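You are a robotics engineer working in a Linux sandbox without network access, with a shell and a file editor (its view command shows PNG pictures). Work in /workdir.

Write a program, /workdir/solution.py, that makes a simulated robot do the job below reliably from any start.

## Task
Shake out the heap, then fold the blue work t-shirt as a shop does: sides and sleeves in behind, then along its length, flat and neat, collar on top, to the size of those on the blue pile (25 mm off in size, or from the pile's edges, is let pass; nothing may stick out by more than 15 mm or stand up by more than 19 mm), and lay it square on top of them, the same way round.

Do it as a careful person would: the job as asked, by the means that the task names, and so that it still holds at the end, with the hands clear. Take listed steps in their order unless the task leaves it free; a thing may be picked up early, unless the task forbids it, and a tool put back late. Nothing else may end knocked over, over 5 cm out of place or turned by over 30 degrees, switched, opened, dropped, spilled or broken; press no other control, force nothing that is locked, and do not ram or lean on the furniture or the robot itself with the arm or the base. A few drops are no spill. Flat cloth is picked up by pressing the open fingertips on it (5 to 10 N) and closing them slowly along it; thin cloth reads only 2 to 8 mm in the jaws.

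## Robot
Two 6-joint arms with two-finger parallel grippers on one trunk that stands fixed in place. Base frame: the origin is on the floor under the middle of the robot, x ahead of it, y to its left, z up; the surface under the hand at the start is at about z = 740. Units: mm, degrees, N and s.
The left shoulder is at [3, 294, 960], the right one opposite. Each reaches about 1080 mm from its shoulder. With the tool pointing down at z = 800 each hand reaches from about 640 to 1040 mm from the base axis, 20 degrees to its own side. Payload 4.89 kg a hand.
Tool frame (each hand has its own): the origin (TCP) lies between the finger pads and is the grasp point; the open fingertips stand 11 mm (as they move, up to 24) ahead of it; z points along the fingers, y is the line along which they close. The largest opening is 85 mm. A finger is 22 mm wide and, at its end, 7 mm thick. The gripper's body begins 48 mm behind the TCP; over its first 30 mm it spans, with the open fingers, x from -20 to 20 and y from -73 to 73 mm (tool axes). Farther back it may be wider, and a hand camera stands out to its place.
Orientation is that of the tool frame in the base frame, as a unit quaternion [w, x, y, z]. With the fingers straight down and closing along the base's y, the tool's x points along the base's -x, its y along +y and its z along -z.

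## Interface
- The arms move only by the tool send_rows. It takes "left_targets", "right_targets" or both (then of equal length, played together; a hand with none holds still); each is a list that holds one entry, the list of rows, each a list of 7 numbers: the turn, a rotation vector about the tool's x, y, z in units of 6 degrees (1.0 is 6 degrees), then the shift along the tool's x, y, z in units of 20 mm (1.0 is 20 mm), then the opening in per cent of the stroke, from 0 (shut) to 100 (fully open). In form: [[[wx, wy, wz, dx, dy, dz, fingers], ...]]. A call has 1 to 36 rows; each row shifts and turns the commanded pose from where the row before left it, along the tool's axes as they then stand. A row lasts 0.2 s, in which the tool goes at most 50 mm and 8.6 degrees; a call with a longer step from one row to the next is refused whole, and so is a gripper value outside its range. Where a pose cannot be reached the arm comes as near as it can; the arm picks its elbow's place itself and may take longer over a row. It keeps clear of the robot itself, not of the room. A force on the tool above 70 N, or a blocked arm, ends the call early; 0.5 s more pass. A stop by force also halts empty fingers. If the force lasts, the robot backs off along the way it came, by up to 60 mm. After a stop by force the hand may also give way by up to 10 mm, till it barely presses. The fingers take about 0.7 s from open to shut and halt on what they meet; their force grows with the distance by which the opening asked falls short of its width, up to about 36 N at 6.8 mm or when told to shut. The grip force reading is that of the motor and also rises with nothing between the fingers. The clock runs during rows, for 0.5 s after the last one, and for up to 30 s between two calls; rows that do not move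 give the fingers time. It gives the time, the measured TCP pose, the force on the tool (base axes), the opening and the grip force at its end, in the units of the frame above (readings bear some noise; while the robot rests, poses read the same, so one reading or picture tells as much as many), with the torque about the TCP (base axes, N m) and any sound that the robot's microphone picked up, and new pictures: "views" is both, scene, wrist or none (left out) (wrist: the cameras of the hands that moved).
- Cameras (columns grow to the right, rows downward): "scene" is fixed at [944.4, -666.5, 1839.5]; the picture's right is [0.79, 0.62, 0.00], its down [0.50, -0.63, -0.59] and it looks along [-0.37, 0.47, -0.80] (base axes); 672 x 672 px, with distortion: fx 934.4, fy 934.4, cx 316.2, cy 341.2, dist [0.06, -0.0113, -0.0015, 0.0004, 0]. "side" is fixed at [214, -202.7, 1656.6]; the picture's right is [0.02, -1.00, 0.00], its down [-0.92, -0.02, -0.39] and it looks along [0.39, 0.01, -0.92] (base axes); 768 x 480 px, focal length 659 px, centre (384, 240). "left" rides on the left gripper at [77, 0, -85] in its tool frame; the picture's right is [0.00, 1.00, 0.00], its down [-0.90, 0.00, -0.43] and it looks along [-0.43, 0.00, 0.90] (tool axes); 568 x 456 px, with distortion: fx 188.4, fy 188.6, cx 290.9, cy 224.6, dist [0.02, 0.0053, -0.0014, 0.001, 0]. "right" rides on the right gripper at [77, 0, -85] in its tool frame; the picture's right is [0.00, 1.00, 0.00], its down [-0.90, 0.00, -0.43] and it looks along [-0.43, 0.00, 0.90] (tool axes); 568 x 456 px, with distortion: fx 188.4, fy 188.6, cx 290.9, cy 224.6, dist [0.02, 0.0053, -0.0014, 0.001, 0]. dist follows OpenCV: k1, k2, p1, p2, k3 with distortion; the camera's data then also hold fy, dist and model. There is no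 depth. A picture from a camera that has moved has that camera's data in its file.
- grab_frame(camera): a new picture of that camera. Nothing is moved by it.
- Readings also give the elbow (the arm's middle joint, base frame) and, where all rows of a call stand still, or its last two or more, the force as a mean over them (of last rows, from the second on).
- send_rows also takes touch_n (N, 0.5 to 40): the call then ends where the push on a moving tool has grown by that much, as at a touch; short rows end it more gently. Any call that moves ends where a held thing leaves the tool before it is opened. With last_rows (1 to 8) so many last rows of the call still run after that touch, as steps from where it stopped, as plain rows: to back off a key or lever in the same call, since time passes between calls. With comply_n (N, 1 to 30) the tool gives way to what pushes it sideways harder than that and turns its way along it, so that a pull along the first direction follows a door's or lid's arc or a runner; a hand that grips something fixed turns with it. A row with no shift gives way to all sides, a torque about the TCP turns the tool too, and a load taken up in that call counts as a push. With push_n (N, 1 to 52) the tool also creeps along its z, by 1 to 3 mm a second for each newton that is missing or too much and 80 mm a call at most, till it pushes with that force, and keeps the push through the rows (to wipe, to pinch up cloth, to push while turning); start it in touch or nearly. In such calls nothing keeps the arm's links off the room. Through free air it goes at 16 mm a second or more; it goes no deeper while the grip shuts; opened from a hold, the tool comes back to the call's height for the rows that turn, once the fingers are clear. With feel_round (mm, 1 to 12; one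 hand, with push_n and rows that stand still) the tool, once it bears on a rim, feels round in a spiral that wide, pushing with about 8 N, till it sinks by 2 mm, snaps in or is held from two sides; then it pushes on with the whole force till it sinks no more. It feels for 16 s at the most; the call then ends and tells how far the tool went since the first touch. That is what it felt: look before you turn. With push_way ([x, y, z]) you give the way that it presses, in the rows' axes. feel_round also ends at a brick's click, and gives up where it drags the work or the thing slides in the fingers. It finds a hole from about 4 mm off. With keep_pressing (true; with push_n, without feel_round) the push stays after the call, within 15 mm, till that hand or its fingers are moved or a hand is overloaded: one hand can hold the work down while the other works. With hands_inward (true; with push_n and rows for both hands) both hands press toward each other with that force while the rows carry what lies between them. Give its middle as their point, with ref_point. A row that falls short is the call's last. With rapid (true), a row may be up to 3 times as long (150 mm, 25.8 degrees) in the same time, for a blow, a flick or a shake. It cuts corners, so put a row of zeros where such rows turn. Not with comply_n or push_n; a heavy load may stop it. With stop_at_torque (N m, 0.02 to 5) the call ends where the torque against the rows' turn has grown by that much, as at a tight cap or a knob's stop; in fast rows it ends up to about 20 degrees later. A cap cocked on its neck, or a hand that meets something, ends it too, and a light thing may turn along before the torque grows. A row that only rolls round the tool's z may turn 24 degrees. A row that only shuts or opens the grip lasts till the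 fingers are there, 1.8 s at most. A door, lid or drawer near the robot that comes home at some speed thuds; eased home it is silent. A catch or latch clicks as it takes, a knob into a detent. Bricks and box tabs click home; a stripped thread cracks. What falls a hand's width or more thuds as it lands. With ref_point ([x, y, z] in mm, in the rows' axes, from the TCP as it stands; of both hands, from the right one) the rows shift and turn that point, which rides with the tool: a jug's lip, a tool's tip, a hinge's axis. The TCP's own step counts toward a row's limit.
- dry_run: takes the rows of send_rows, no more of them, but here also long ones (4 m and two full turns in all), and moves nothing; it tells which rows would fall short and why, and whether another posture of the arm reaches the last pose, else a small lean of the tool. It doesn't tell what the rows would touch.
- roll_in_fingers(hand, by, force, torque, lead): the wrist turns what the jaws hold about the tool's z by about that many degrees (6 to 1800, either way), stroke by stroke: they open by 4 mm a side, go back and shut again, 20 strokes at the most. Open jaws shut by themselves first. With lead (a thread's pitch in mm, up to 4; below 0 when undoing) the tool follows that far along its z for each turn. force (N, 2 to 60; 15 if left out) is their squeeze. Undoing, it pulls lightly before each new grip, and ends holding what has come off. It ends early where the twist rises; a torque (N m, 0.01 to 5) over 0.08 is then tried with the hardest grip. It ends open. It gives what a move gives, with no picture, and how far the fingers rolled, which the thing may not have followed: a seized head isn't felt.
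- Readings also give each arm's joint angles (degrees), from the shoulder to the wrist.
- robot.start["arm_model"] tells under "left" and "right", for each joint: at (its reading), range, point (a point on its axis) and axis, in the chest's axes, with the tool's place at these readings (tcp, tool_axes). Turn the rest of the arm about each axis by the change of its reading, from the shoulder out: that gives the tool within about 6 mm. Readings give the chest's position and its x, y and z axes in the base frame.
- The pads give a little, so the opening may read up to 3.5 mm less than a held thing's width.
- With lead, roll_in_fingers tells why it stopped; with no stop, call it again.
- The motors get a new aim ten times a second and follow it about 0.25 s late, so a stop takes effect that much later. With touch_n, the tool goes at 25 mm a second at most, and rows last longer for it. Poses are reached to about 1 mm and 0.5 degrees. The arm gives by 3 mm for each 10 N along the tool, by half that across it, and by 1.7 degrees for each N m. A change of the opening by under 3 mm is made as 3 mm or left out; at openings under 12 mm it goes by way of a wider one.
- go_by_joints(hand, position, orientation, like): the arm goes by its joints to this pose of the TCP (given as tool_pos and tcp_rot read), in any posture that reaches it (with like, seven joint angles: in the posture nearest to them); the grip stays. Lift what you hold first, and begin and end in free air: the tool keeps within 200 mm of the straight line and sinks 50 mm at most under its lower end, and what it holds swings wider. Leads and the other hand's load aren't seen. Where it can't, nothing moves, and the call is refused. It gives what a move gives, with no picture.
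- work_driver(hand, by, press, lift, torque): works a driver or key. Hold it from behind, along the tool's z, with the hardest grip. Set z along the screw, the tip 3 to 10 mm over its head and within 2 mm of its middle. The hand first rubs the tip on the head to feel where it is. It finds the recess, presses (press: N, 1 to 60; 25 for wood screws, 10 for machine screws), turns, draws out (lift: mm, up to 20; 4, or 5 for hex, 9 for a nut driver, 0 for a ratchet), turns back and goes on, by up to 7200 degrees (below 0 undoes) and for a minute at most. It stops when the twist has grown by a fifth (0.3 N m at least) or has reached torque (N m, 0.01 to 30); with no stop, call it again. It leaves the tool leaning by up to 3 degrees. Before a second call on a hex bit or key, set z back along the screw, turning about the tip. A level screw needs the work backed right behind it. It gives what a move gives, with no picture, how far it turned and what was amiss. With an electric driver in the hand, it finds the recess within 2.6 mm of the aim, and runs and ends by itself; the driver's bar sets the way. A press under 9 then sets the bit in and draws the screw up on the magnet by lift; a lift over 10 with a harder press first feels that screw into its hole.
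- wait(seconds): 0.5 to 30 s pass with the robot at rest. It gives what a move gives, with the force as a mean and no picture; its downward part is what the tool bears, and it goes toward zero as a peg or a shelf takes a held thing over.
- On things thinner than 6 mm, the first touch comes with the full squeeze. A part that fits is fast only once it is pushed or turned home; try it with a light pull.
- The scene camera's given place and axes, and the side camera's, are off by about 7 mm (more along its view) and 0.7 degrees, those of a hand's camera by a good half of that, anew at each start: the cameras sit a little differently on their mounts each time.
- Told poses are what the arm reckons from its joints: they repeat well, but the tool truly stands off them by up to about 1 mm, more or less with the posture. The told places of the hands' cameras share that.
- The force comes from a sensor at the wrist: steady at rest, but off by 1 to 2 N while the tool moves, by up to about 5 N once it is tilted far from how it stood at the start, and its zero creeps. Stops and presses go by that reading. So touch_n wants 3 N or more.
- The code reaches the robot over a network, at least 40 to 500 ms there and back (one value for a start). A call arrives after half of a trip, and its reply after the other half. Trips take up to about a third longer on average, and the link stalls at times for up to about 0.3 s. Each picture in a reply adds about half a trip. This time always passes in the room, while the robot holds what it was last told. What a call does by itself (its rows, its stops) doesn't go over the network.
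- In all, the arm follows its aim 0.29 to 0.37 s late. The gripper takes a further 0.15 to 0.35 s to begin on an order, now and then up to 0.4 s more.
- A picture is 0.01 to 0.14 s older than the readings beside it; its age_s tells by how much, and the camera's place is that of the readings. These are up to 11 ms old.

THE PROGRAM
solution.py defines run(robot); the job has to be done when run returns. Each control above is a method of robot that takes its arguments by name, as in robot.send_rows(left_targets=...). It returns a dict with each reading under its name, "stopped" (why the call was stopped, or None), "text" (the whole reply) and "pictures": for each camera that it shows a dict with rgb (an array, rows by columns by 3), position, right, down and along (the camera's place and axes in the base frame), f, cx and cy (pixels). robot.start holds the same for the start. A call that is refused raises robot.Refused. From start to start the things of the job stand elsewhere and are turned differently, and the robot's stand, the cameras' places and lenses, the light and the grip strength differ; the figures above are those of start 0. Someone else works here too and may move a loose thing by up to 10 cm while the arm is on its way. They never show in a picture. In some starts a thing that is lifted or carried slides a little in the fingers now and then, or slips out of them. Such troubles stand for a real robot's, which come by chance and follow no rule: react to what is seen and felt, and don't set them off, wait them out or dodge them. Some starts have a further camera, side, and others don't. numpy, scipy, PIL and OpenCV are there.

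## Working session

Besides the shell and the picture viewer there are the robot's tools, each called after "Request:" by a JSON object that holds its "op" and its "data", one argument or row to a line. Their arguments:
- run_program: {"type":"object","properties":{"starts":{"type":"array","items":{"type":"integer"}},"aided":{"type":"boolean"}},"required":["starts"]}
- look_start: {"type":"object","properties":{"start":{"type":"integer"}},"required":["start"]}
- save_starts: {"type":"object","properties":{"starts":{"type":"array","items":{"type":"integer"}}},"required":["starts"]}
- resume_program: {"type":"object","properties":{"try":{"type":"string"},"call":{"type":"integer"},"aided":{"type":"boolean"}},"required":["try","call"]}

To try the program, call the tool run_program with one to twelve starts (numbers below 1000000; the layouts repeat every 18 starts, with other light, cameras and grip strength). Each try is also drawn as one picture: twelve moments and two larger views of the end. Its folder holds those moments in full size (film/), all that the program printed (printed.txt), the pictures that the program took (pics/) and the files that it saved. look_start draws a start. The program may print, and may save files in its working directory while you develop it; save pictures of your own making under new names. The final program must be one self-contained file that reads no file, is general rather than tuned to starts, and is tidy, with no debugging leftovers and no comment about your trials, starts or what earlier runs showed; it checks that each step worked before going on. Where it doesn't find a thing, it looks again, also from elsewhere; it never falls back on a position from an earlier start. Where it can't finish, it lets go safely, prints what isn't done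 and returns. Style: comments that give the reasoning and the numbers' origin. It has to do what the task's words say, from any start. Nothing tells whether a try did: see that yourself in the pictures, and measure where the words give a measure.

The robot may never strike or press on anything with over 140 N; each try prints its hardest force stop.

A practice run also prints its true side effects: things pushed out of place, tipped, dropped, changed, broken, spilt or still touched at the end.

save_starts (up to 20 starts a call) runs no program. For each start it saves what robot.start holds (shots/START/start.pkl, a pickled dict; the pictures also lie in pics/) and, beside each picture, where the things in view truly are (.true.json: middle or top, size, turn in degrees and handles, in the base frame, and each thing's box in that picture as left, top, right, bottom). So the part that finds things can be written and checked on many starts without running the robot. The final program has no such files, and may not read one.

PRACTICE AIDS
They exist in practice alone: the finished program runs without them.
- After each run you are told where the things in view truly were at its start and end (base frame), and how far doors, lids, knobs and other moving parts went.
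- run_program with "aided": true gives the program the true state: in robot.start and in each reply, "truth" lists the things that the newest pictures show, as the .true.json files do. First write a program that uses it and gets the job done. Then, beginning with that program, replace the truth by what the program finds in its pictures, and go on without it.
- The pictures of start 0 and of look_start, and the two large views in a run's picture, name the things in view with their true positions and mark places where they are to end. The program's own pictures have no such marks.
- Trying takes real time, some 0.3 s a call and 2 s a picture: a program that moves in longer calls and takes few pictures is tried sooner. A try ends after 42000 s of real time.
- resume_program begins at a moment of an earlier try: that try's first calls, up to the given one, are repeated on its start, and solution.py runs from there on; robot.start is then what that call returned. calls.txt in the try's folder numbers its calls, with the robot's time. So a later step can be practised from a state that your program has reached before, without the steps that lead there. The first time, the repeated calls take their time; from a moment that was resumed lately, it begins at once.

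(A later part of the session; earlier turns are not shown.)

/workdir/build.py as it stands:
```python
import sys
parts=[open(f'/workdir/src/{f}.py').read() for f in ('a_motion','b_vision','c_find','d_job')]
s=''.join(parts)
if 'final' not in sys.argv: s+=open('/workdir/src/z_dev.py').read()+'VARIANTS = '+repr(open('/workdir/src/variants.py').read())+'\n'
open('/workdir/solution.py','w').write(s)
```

View /workdir/v/a.png

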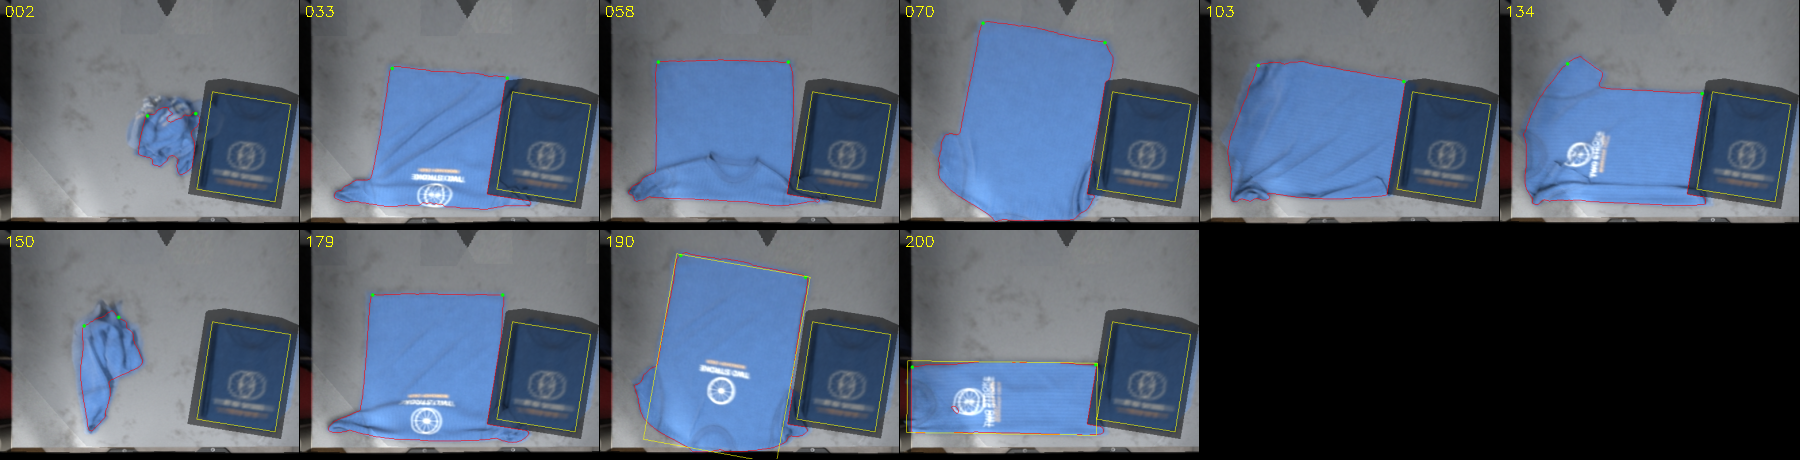

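```bash
cd /workdir && python build.py final && diff -r src src_054; python -m pyflakes solution.py 2>/dev/null; python -c "import solution"; grep -c "^def run" solution.py; grep -nE "truth|open\(|pickle|imwrite|start [0-9]|trial" solution.py; tail -9 solution.py; cp -r src src_058; cp solution.py final_058.py
```

```text
diff -r src/d_job.py src_054/d_job.py
446,449c446,448
<         # The finger meets the shoulder 177 mm from the middle; each further mm gains 3 of margin and shifts the pile by 0.85.
<         push = min(self.reach_lacking() / 3 + 2, 25, (NUDGE + 2 - self.nudged) / 0.85)
<         # It slants after the turning corner, 20 mm inside it, so that it also takes the lower shirt, which lies askew.
<         start, end = [before.point(177 + ahead, 117 - 0.55 * ahead) for ahead in (45, -push)]
---
>         # The finger meets the sloping shoulder 12 mm in; each further mm gains 3 of margin and shifts the pile by 0.8.
>         depth = 12 + min(self.reach_lacking() / 3 + 3, 25, (NUDGE + 4 - self.nudged) / 0.8)
>         start, end = [before.point(before.length / 2 + ahead, aside) for ahead, aside in ((50, 112), (-depth, 147))]
455c454
<         self.nudged += max(np.linalg.norm(after.centre - before.centre), 5) if after else 0.85 * push
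---
>         self.nudged += max(np.linalg.norm(after.centre - before.centre), 5) if after else 0.8 * (depth - 12)
1

def run(robot):
    job = Job(robot)
    undone = job.work()
    try:
        job.let_go()
    except Trouble as trouble:
        undone.append(f"the hands may not be clear ({trouble})")
    print(f"Not done: {'; '.join(undone)}." if undone else "The shirt lies folded on the pile.")
```

Request:
{"op": "run_program", "data": {
  "starts": [199,203,204,206,208,209,211,214,234,241,251,259]
}}

```text
start 199: the program ran to its end; ended at 207 s after 51 calls; force stops 0; side effects: none; picture: runs/058_start199/film.png
truly, at the start (base frame, mm): blue work t-shirt middle [704.0, 53.0, 780.0], its own corners (two of the hem, then the upper outer ends) [[587.0, 36.0, 742.0], [711.0, 74.0, 742.0], [628.0, -72.0, 741.0], [617.0, 105.0, 741.0]], the middle of its top edge [840.0, 58.0, 745.0], 13% lying open; folded blue work t-shirt middle [619.0, -309.0, 769.0], turned -92.0 degrees; folded blue work t-shirt middle [625.0, -320.0, 749.0], turned -94.0 degrees
truly, at the end (base frame, mm): blue work t-shirt middle [604.0, -308.0, 792.0], its own corners (two of the hem, then the upper outer ends) [[733.0, -258.0, 795.0], [735.0, -379.0, 782.0], [684.0, -293.0, 787.0], [706.0, -338.0, 793.0]], the middle of its top edge [792.0, -301.0, 781.0], 29% lying open
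The shirt lies folded on the pile.

start 203: the program ran to its end; ended at 1283 s after 322 calls; force stops 0; side effects: none; picture: runs/058_start203/film.png
truly, at the start (base frame, mm): blue work t-shirt middle [532.0, -194.0, 780.0], its own corners (two of the hem, then the upper outer ends) [[413.0, -200.0, 742.0], [541.0, -174.0, 741.0], [444.0, -312.0, 741.0], [450.0, -134.0, 741.0]], the middle of its top edge [667.0, -202.0, 745.0], 13% lying open; folded blue work t-shirt middle [530.0, -496.0, 769.0], turned -88.0 degrees; folded blue work t-shirt middle [536.0, -502.0, 749.0], turned -91.0 degrees
truly, at the end (base frame, mm): blue work t-shirt middle [519.0, -502.0, 793.0], its own corners (two of the hem, then the upper outer ends) [[663.0, -454.0, 789.0], [660.0, -581.0, 791.0], [610.0, -483.0, 788.0], [606.0, -564.0, 800.0]], the middle of its top edge [698.0, -477.0, 781.0], 28% lying open; folded blue work t-shirt middle [530.0, -496.0, 769.0], turned -88.0 degrees; folded blue work t-shirt middle [536.0, -502.0, 749.0], turned -91.0 degrees
Folding it anew: it does not lie flat on the pile.
Folding it anew: it does not lie flat on the pile.
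Not done: the shirt is not folded.

start 204: the program ran to its end; ended at 204 s after 52 calls; force stops 0; side effects: none; picture: runs/058_start204/film.png
truly, at the start (base frame, mm): blue work t-shirt middle [679.0, 20.0, 780.0], its own corners (two of the hem, then the upper outer ends) [[562.0, 46.0, 742.0], [692.0, 37.0, 741.0], [562.0, -70.0, 741.0], [616.0, 99.0, 741.0]], the middle of its top edge [806.0, -24.0, 745.0], 13% lying open; folded blue work t-shirt middle [629.0, -303.0, 769.0], turned -95.0 degrees; folded blue work t-shirt middle [633.0, -317.0, 749.0], turned -98.0 degrees
truly, at the end (base frame, mm): blue work t-shirt middle [614.0, -303.0, 793.0], its own corners (two of the hem, then the upper outer ends) [[754.0, -266.0, 792.0], [755.0, -382.0, 792.0], [697.0, -333.0, 794.0], [693.0, -369.0, 804.0]], the middle of its top edge [794.0, -306.0, 781.0], 28% lying open
The shirt lies folded on the pile.

start 206: the program ran to its end; ended at 235 s after 60 calls; force stops 0; side effects: none; picture: runs/058_start206/film.png
truly, at the start (base frame, mm): blue work t-shirt middle [689.0, 22.0, 780.0], its own corners (two of the hem, then the upper outer ends) [[584.0, 78.0, 742.0], [707.0, 35.0, 742.0], [553.0, -34.0, 741.0], [650.0, 115.0, 741.0]], the middle of its top edge [801.0, -55.0, 745.0], 13% lying open; folded blue work t-shirt middle [590.0, -349.0, 769.0], turned -77.0 degrees; folded blue work t-shirt middle [594.0, -350.0, 749.0], turned -80.0 degrees
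truly, at the end (base frame, mm): blue work t-shirt middle [580.0, -354.0, 792.0], its own corners (two of the hem, then the upper outer ends) [[694.0, -279.0, 785.0], [719.0, -405.0, 789.0], [683.0, -360.0, 788.0], [688.0, -365.0, 802.0]], the middle of its top edge [762.0, -291.0, 781.0], 30% lying open
The shirt lies folded on the pile.

start 208: the program ran to its end; ended at 254 s after 60 calls; force stops 0; side effects: none; picture: runs/058_start208/film.png
truly, at the start (base frame, mm): blue work t-shirt middle [624.0, 47.0, 780.0], its own corners (two of the hem, then the upper outer ends) [[508.0, 72.0, 742.0], [638.0, 64.0, 742.0], [508.0, -44.0, 741.0], [561.0, 126.0, 741.0]], the middle of its top edge [753.0, 4.0, 745.0], 13% lying open; folded blue work t-shirt middle [578.0, -330.0, 769.0], turned -80.0 degrees; folded blue work t-shirt middle [583.0, -329.0, 749.0], turned -82.0 degrees
truly, at the end (base frame, mm): blue work t-shirt middle [562.0, -334.0, 793.0], its own corners (two of the hem, then the upper outer ends) [[699.0, -260.0, 786.0], [716.0, -378.0, 788.0], [650.0, -383.0, 796.0], [656.0, -368.0, 802.0]], the middle of its top edge [739.0, -290.0, 781.0], 28% lying open
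The shirt lies folded on the pile.

start 209: the program ran to its end; ended at 209 s after 52 calls; force stops 0; side effects: none; picture: runs/058_start209/film.png
truly, at the start (base frame, mm): blue work t-shirt middle [454.0, -151.0, 780.0], its own corners (two of the hem, then the upper outer ends) [[335.0, -158.0, 742.0], [463.0, -131.0, 742.0], [366.0, -269.0, 741.0], [372.0, -92.0, 741.0]], the middle of its top edge [589.0, -159.0, 745.0], 13% lying open; folded blue work t-shirt middle [439.0, -493.0, 769.0], turned -89.0 degrees; folded blue work t-shirt middle [445.0, -501.0, 749.0], turned -92.0 degrees
truly, at the end (base frame, mm): blue work t-shirt middle [433.0, -492.0, 792.0], its own corners (two of the hem, then the upper outer ends) [[547.0, -442.0, 786.0], [563.0, -536.0, 783.0], [540.0, -481.0, 786.0], [528.0, -536.0, 799.0]], the middle of its top edge [625.0, -483.0, 781.0], 29% lying open
The shirt lies folded on the pile.

start 211: the program ran to its end; ended at 253 s after 60 calls; force stops 0; side effects: none; picture: runs/058_start211/film.png
truly, at the start (base frame, mm): blue work t-shirt middle [669.0, 26.0, 780.0], its own corners (two of the hem, then the upper outer ends) [[552.0, 49.0, 742.0], [683.0, 44.0, 742.0], [555.0, -67.0, 741.0], [604.0, 104.0, 741.0]], the middle of its top edge [798.0, -15.0, 745.0], 13% lying open; folded blue work t-shirt middle [577.0, -324.0, 769.0], turned -83.0 degrees; folded blue work t-shirt middle [581.0, -325.0, 749.0], turned -86.0 degrees
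truly, at the end (base frame, mm): blue work t-shirt middle [563.0, -329.0, 793.0], its own corners (two of the hem, then the upper outer ends) [[688.0, -269.0, 798.0], [712.0, -371.0, 781.0], [641.0, -304.0, 787.0], [652.0, -375.0, 800.0]], the middle of its top edge [743.0, -303.0, 781.0], 28% lying open
The shirt lies folded on the pile.

start 214: the program ran to its end; ended at 255 s after 61 calls; force stops 0; side effects: none; picture: runs/058_start214/film.png
truly, at the start (base frame, mm): blue work t-shirt middle [489.0, -77.0, 780.0], its own corners (two of the hem, then the upper outer ends) [[373.0, -47.0, 742.0], [503.0, -60.0, 742.0], [369.0, -163.0, 741.0], [428.0, 4.0, 741.0]], the middle of its top edge [615.0, -125.0, 745.0], 13% lying open; folded blue work t-shirt middle [465.0, -510.0, 769.0], turned -86.0 degrees; folded blue work t-shirt middle [470.0, -514.0, 749.0], turned -89.0 degrees
truly, at the end (base frame, mm): blue work t-shirt middle [450.0, -518.0, 794.0], its own corners (two of the hem, then the upper outer ends) [[556.0, -482.0, 790.0], [570.0, -571.0, 789.0], [515.0, -492.0, 792.0], [556.0, -557.0, 804.0]], the middle of its top edge [632.0, -500.0, 781.0], 28% lying open
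The shirt lies folded on the pile.

start 234: the program ran to its end; ended at 240 s after 61 calls; force stops 0; side effects: none; picture: runs/058_start234/film.png
truly, at the start (base frame, mm): blue work t-shirt middle [522.0, -169.0, 780.0], its own corners (two of the hem, then the upper outer ends) [[414.0, -121.0, 742.0], [540.0, -155.0, 741.0], [390.0, -234.0, 741.0], [477.0, -79.0, 741.0]], the middle of its top edge [639.0, -238.0, 745.0], 13% lying open; folded blue work t-shirt middle [537.0, -449.0, 769.0], turned -95.0 degrees; folded blue work t-shirt middle [541.0, -464.0, 749.0], turned -98.0 degrees
truly, at the end (base frame, mm): blue work t-shirt middle [523.0, -456.0, 792.0], its own corners (two of the hem, then the upper outer ends) [[667.0, -444.0, 790.0], [648.0, -540.0, 789.0], [617.0, -445.0, 789.0], [607.0, -497.0, 791.0]], the middle of its top edge [709.0, -454.0, 781.0], 29% lying open
The shirt lies folded on the pile.

start 241: the program ran to its end; ended at 314 s after 67 calls; force stops 0; side effects: none; picture: runs/058_start241/film.png
truly, at the start (base frame, mm): blue work t-shirt middle [612.0, -193.0, 780.0], its own corners (two of the hem, then the upper outer ends) [[494.0, -180.0, 742.0], [624.0, -175.0, 742.0], [506.0, -295.0, 741.0], [541.0, -121.0, 741.0]], the middle of its top edge [745.0, -223.0, 745.0], 13% lying open; folded blue work t-shirt middle [541.0, -549.0, 769.0], turned -102.0 degrees; folded blue work t-shirt middle [543.0, -555.0, 749.0], turned -105.0 degrees
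truly, at the end (base frame, mm): blue work t-shirt middle [495.0, -565.0, 793.0], its own corners (two of the hem, then the upper outer ends) [[634.0, -495.0, 789.0], [632.0, -638.0, 787.0], [611.0, -541.0, 791.0], [562.0, -616.0, 798.0]], the middle of its top edge [665.0, -540.0, 781.0], 27% lying open
The shirt lies folded on the pile.

start 251: the program ran to its end; ended at 244 s after 61 calls; force stops 0; side effects: none; picture: runs/058_start251/film.png
truly, at the start (base frame, mm): blue work t-shirt middle [664.0, 1.0, 780.0], its own corners (two of the hem, then the upper outer ends) [[557.0, 53.0, 742.0], [681.0, 14.0, 742.0], [529.0, -59.0, 741.0], [621.0, 93.0, 741.0]], the middle of its top edge [778.0, -72.0, 745.0], 13% lying open; folded blue work t-shirt middle [627.0, -258.0, 769.0], turned -99.0 degrees; folded blue work t-shirt middle [630.0, -268.0, 749.0], turned -102.0 degrees
truly, at the end (base frame, mm): blue work t-shirt middle [612.0, -250.0, 792.0], its own corners (two of the hem, then the upper outer ends) [[754.0, -227.0, 800.0], [736.0, -336.0, 784.0], [700.0, -284.0, 788.0], [678.0, -310.0, 800.0]], the middle of its top edge [799.0, -257.0, 781.0], 28% lying open
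The shirt lies folded on the pile.

start 259: the program ran to its end; ended at 590 s after 150 calls; force stops 0; side effects: none; picture: runs/058_start259/film.png
truly, at the start (base frame, mm): blue work t-shirt middle [612.0, -193.0, 780.0], its own corners (two of the hem, then the upper outer ends) [[494.0, -180.0, 742.0], [624.0, -175.0, 742.0], [506.0, -295.0, 741.0], [541.0, -121.0, 741.0]], the middle of its top edge [745.0, -223.0, 745.0], 13% lying open; folded blue work t-shirt middle [541.0, -549.0, 769.0], turned -102.0 degrees; folded blue work t-shirt middle [543.0, -555.0, 749.0], turned -105.0 degrees
truly, at the end (base frame, mm): blue work t-shirt middle [496.0, -552.0, 793.0], its own corners (two of the hem, then the upper outer ends) [[630.0, -505.0, 790.0], [636.0, -600.0, 787.0], [596.0, -536.0, 787.0], [591.0, -583.0, 793.0]], the middle of its top edge [679.0, -531.0, 781.0], 28% lying open; folded blue work t-shirt middle [506.0, -553.0, 769.0], turned -88.0 degrees; folded blue work t-shirt middle [518.0, -561.0, 749.0], turned -93.0 degrees
Folding it anew: it does not lie flat on the pile.
Trying again: the cloth is no longer where it was seen.
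Not done: it is not of the pile's size.
```

```bash
cd /workdir; C=5 W=360 timeout 200 python v/fin.py 058; cat v/end.py | head -30; ls runs/058_start203/film; ls runs/058_start203/pics | tail -6
```

```text
199.069 along [-187.  181.] aside [-145.  155.] width 300 bulge [7, 8] print [-76.  -9.] peak 43.0 pile off [-1.  0.] 0.3
203.071 along [-188.  169.] aside [-158.  144.] width 302 bulge [11, 6] print [-91.  -2.] peak 49.0 pile off [-1. -0.] 0.2
203.148 along [-184.  172.] aside [-142.  148.] width 290 bulge [7, 4] print [-92.  15.] peak 53.0 pile off [-1. -0.] 0.2
204.071 along [-190.  180.] aside [-138.  149.] width 287 bulge [4, 4] print [-85.   1.] peak 43.0 pile off [-1. -1.] 0.2
206.083 along [-184.  195.] aside [-146.  151.] width 297 bulge [7, 7] print [-64.  -3.] peak 36.0 pile off [-0. -1.] -0.0
208.084 along [-184.  177.] aside [-139.  149.] width 288 bulge [4, 4] print [-85.  14.] peak 40.0 pile off [-2. -0.] 0.1
209.072 along [-179.  195.] aside [-140.  145.] width 285 bulge [4, 4] print [-59.  -8.] peak 40.0 pile off [ 1. -1.] -0.5
211.082 along [-188.  183.] aside [-151.  142.] width 294 bulge [4, 4] print [-85.  -1.] peak 41.0 pile off [-3. -2.] -0.5
214.084 along [-185.  182.] aside [-143.  134.] width 277 bulge [3, 4] print [-69.  -8.] peak 38.0 pile off [-3. -0.] -0.5
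234.085 along [-182.  184.] aside [-158.  137.] width 295 bulge [3, 3] print [-74.  -5.] peak 35.0 pile off [ 0. -1.] -0.3
241.025 along [-176.  164.] aside [-140.  133.] width 274 bulge [4, 10] print [-79.  -3.] peak None pile off [-31.  -1.] 13.0
241.090 along [-186.  179.] aside [-162.  133.] width 295 bulge [8, 15] print [-79. -13.] peak 39.0 pile off [-31.  -1.] 13.0
251.083 along [-185.  184.] aside [-136.  151.] width 288 bulge [4, 4] print [-76.  13.] peak 32.0 pile off [-1.  0.] -0.5
259.023 along [-178.  167.] aside [-142.  136.] width 277 bulge [4, 8] print [-81.  -4.] peak None pile off [-32.  -0.] 12.5
259.100 along [-192.  177.] aside [-152.  147.] width 299 bulge [5, 4] print [-86.  -3.] peak 50.0 pile off [-32.  -0.] 12.5
259.189 along [-193.  188.] aside [-150.  154.] width 304 bulge [6, 8] print [-84.  -7.] peak None pile off [-32.  -0.] 12.5
# usage: end.py runs [starts]  -> v/e.png (top view in the pile's true frame + two silhouettes with height lines at 20 and 38 over the pile)
import sys,os; sys.path.insert(0,'/workdir')
from vt import *
from v.t2 import PIL
def norm(im): im=im.astype(np.float32); return np.clip(im*150/np.percentile(im,80),0,255).astype(np.uint8)[...,::-1].copy()
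def ortho(cam,c,yaw,h,s=1.0,L=215,W=200):
    ax=towards(yaw); u,w=np.mgrid[L:-L:-1/s,W:-W:-1/s]
    P=np.dstack([c[0]+u*ax[0]-w*ax[1],c[1]+u*ax[1]+w*ax[0],np.full(u.shape,TOP+h)])
    return cv2.remap(cam['rgb'],project(cam,P)[0].astype(np.float32),None,cv2.INTER_CUBIC)
def elev(cam,c,W=260):
    d=unit(V(c[:2])-V(cam['position'][:2])); z,w=np.mgrid[110:-15:-1.,W:-W:-2*W/400]
    P=np.dstack([c[0]-w*d[1],c[1]+w*d[0],TOP+z]); im=norm(cv2.remap(cam['rgb'],project(cam,P)[0].astype(np.float32),None,cv2.INTER_CUBIC))
    for h in (39,59,77): im[110-h,::6]=(0,255,255)
    cv2.putText(im,f"az {heading(d):.0f} eye {cam['position'][2]-779:.0f}",(4,120),0,.4,(0,255,255)); return im
if __name__=='__main__':
  ims=[];lab=[]
  for d in sorted(sum([glob.glob(f'/workdir/runs/{r}_start*') for r in sys.argv[1].split(',')],[]),key=lambda d:(d.split('/')[-1][:3],int(d.split('start')[1]))):
    st=int(d.split('start')[1])
    if sys.argv[2:] and str(st) not in sys.argv[2:]: continue
    for f in sorted(glob.glob(d+'/state*_end.pkl'))[:int(os.environ.get('N',9))]:
      last,corner,pile=pickle.load(open(f,'rb')); p=PIL[st%18]
      im=norm(ortho(last['pictures']['right'],p,p[2]+90,58))
      cv2.rectangle(im,(200-143,215-186),(200+143,215+186),(0,255,255),1)
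      col=[im]
      for n in ('side','diag'):
        g=f.replace('_end','_'+n)
        if os.path.exists(g): r=pickle.load(open(g,'rb'))[0]; col.append(elev(r['pictures'][r.get('hand','right')],p))
      ims.append(np.vstack(col)); lab.append(d.split('/')[-1]+' '+(open(d+'/variant.py').readline().strip()[:30] if os.path.exists(d+'/variant.py') else ''))
      for o in last.get('truth') or []:
        if o['name']=='blue work t-shirt':
00_0s.png
01_43s.png
02_87s.png
03_123s.png
04_195s.png
05_290s.png
06_420s.png
07_586s.png
08_814s.png
09_962s.png
10_1130s.png
11_1283s.png
368_right.json
368_right.png
369_left.json
369_left.png
369_right.json
369_right.png
```

View /workdir/v/e.png

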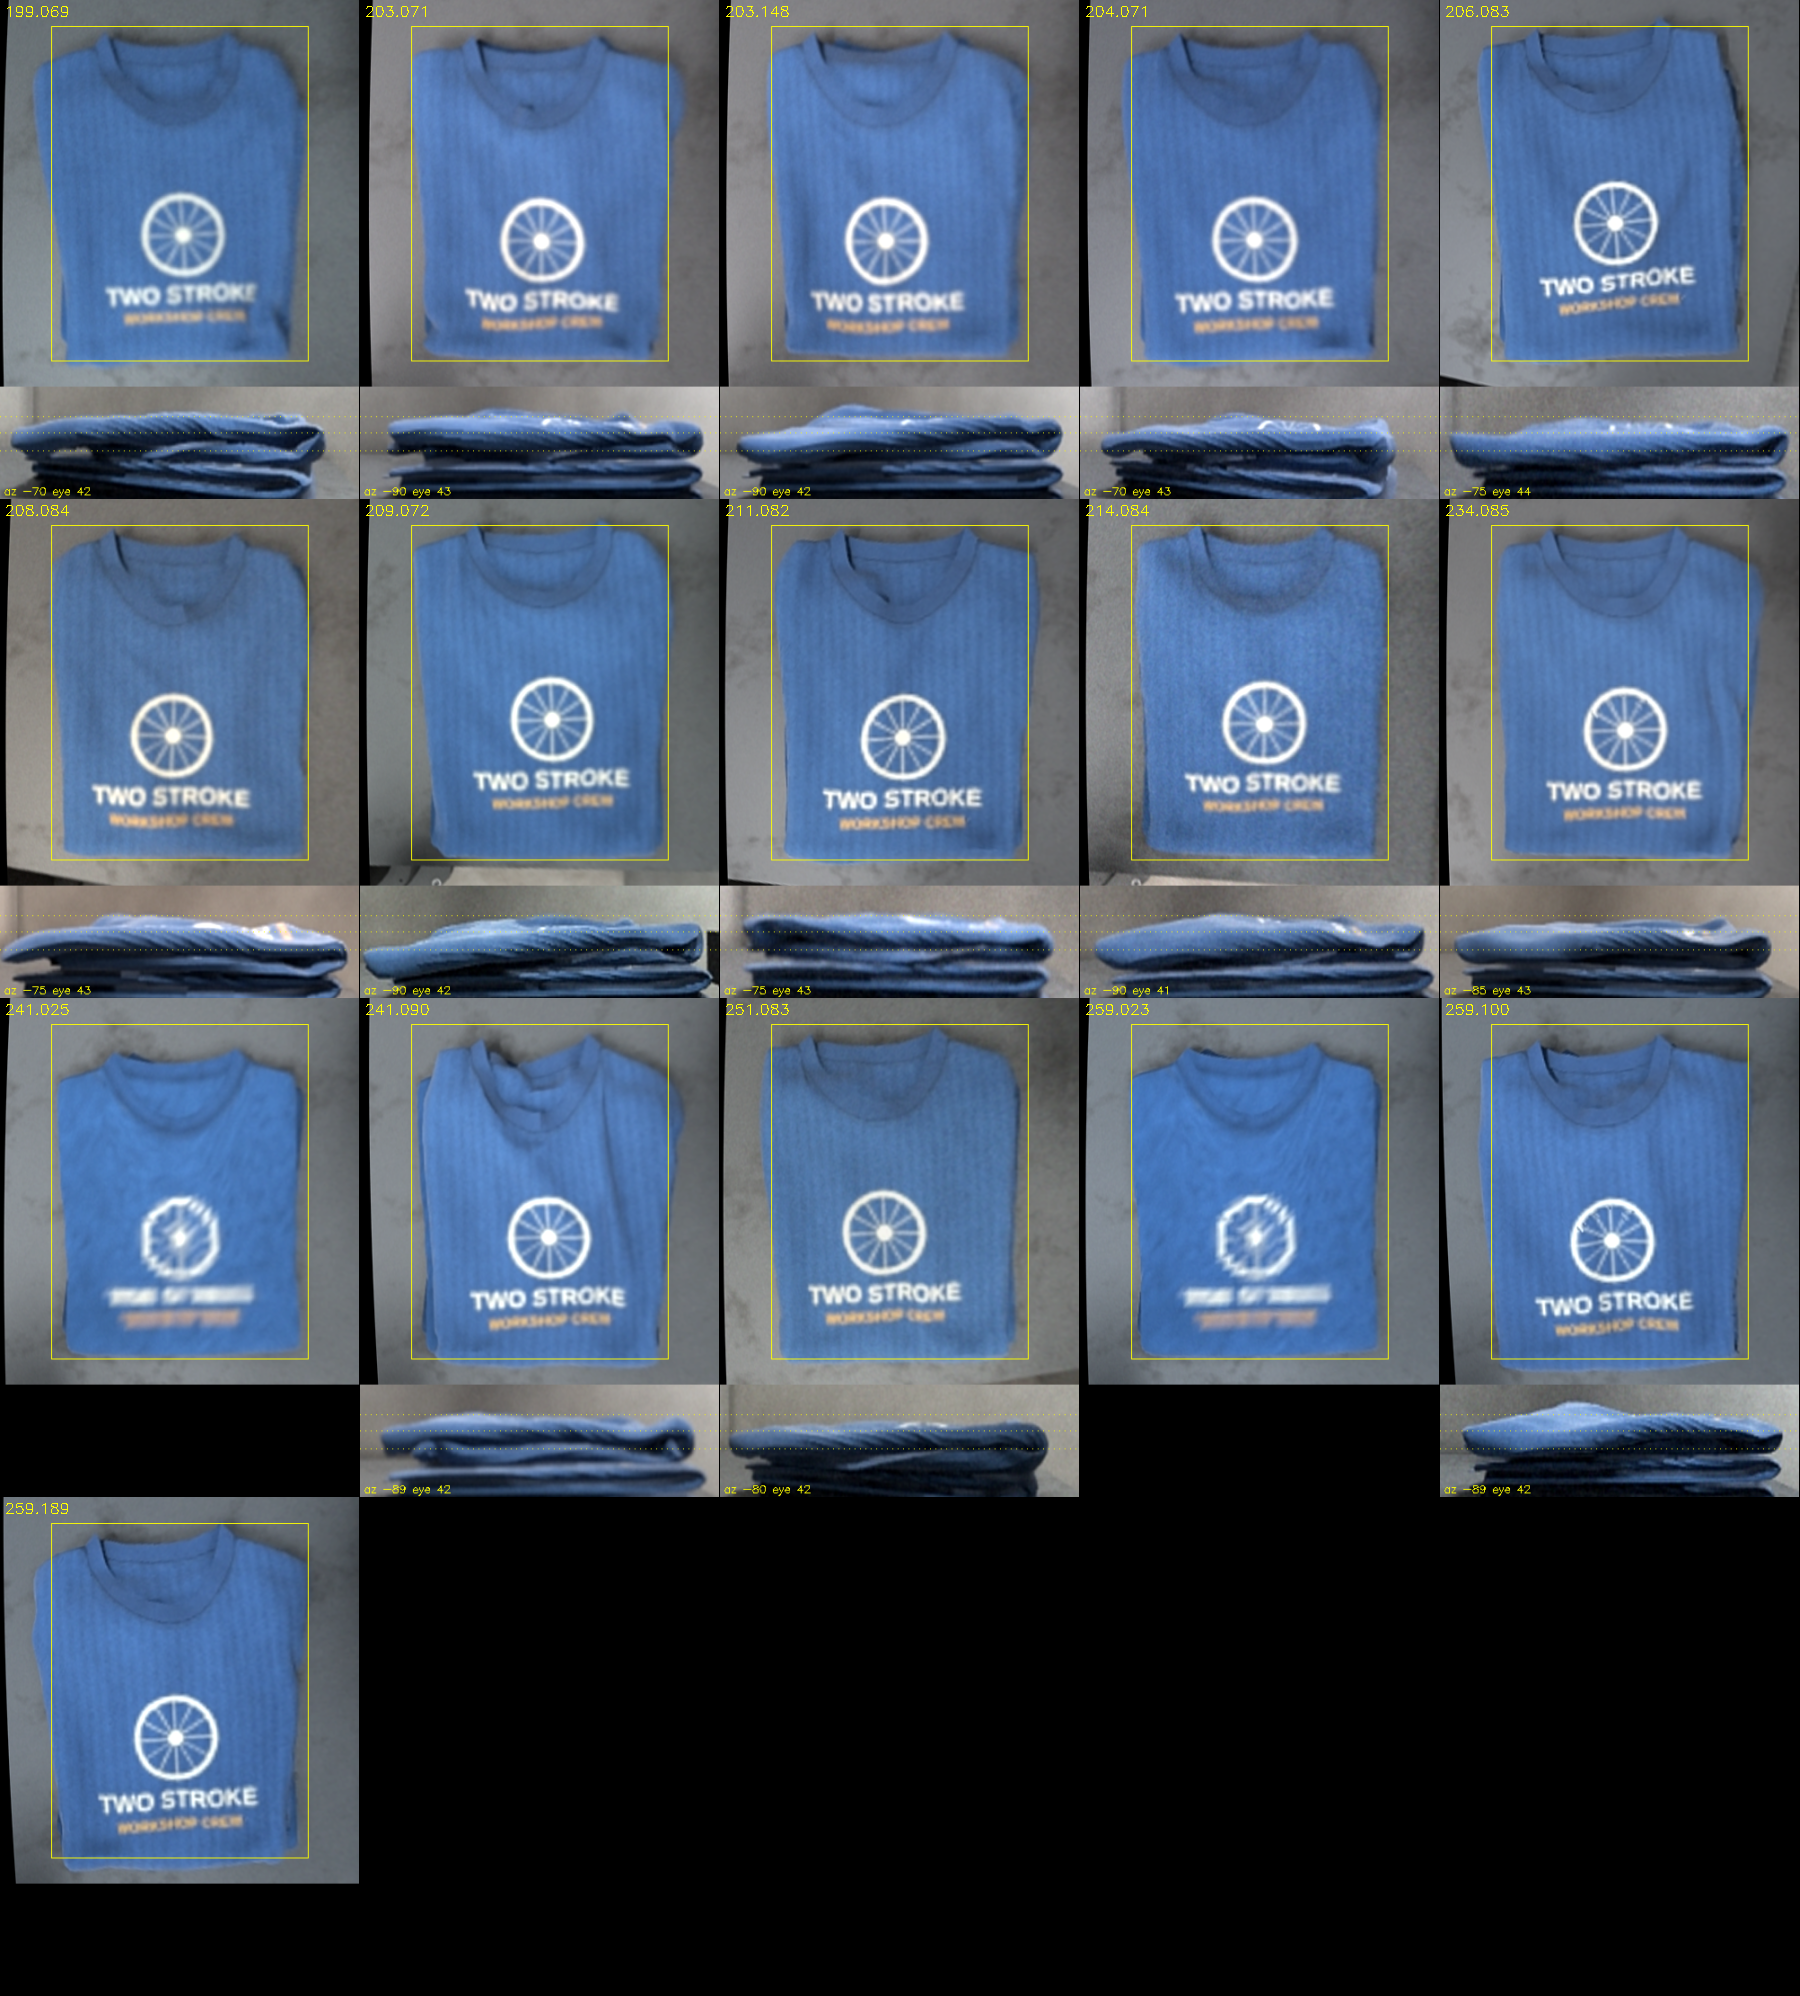

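View /workdir/runs/058_start203/film.png

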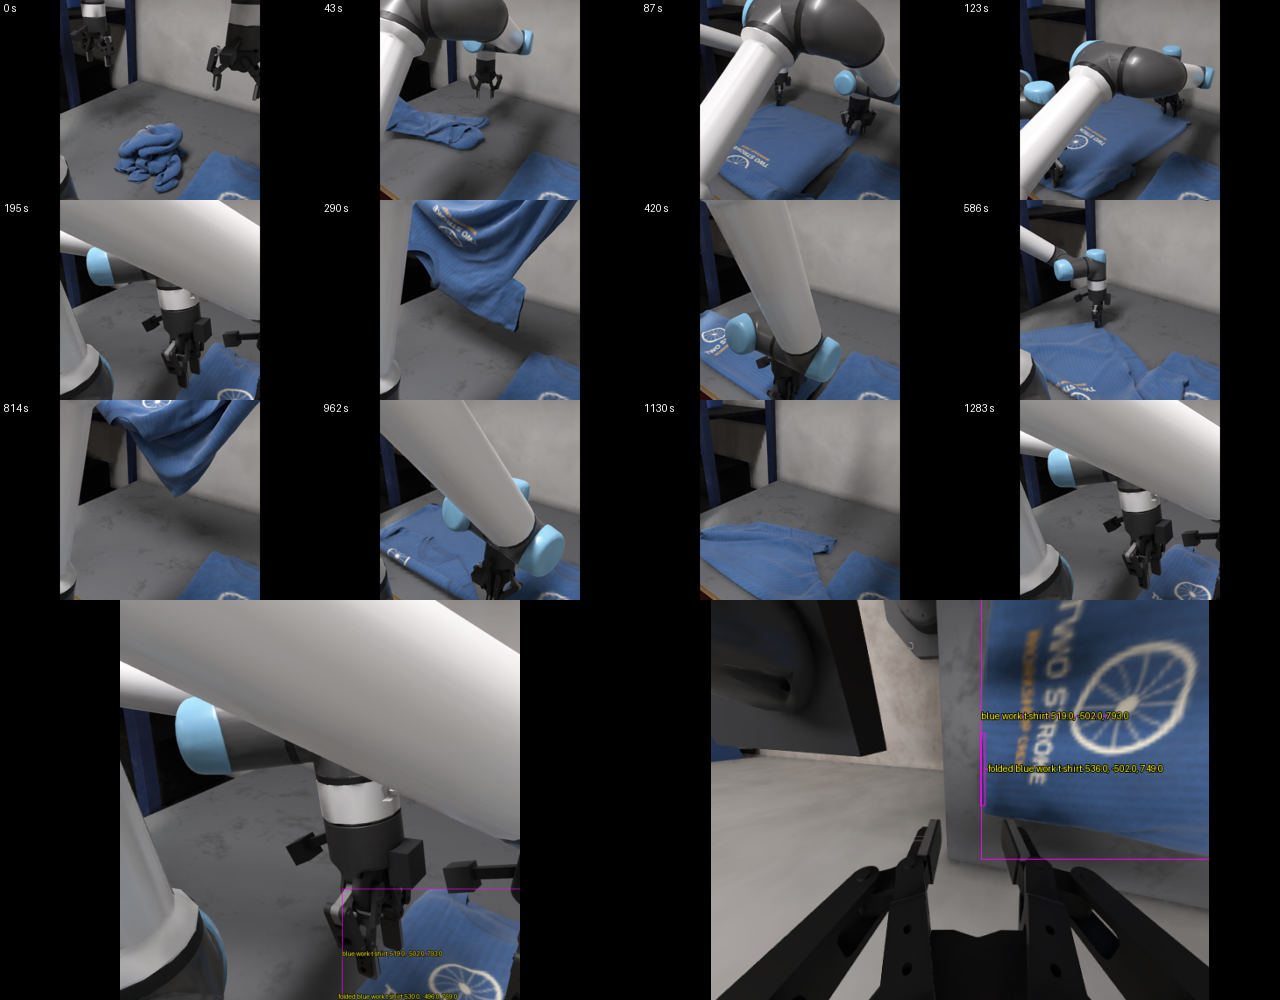

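```bash
cd /workdir && cmp solution.py runs/058_start199/solution.py && echo "solution.py is the file that was run"
```

```text
solution.py is the file that was run
```

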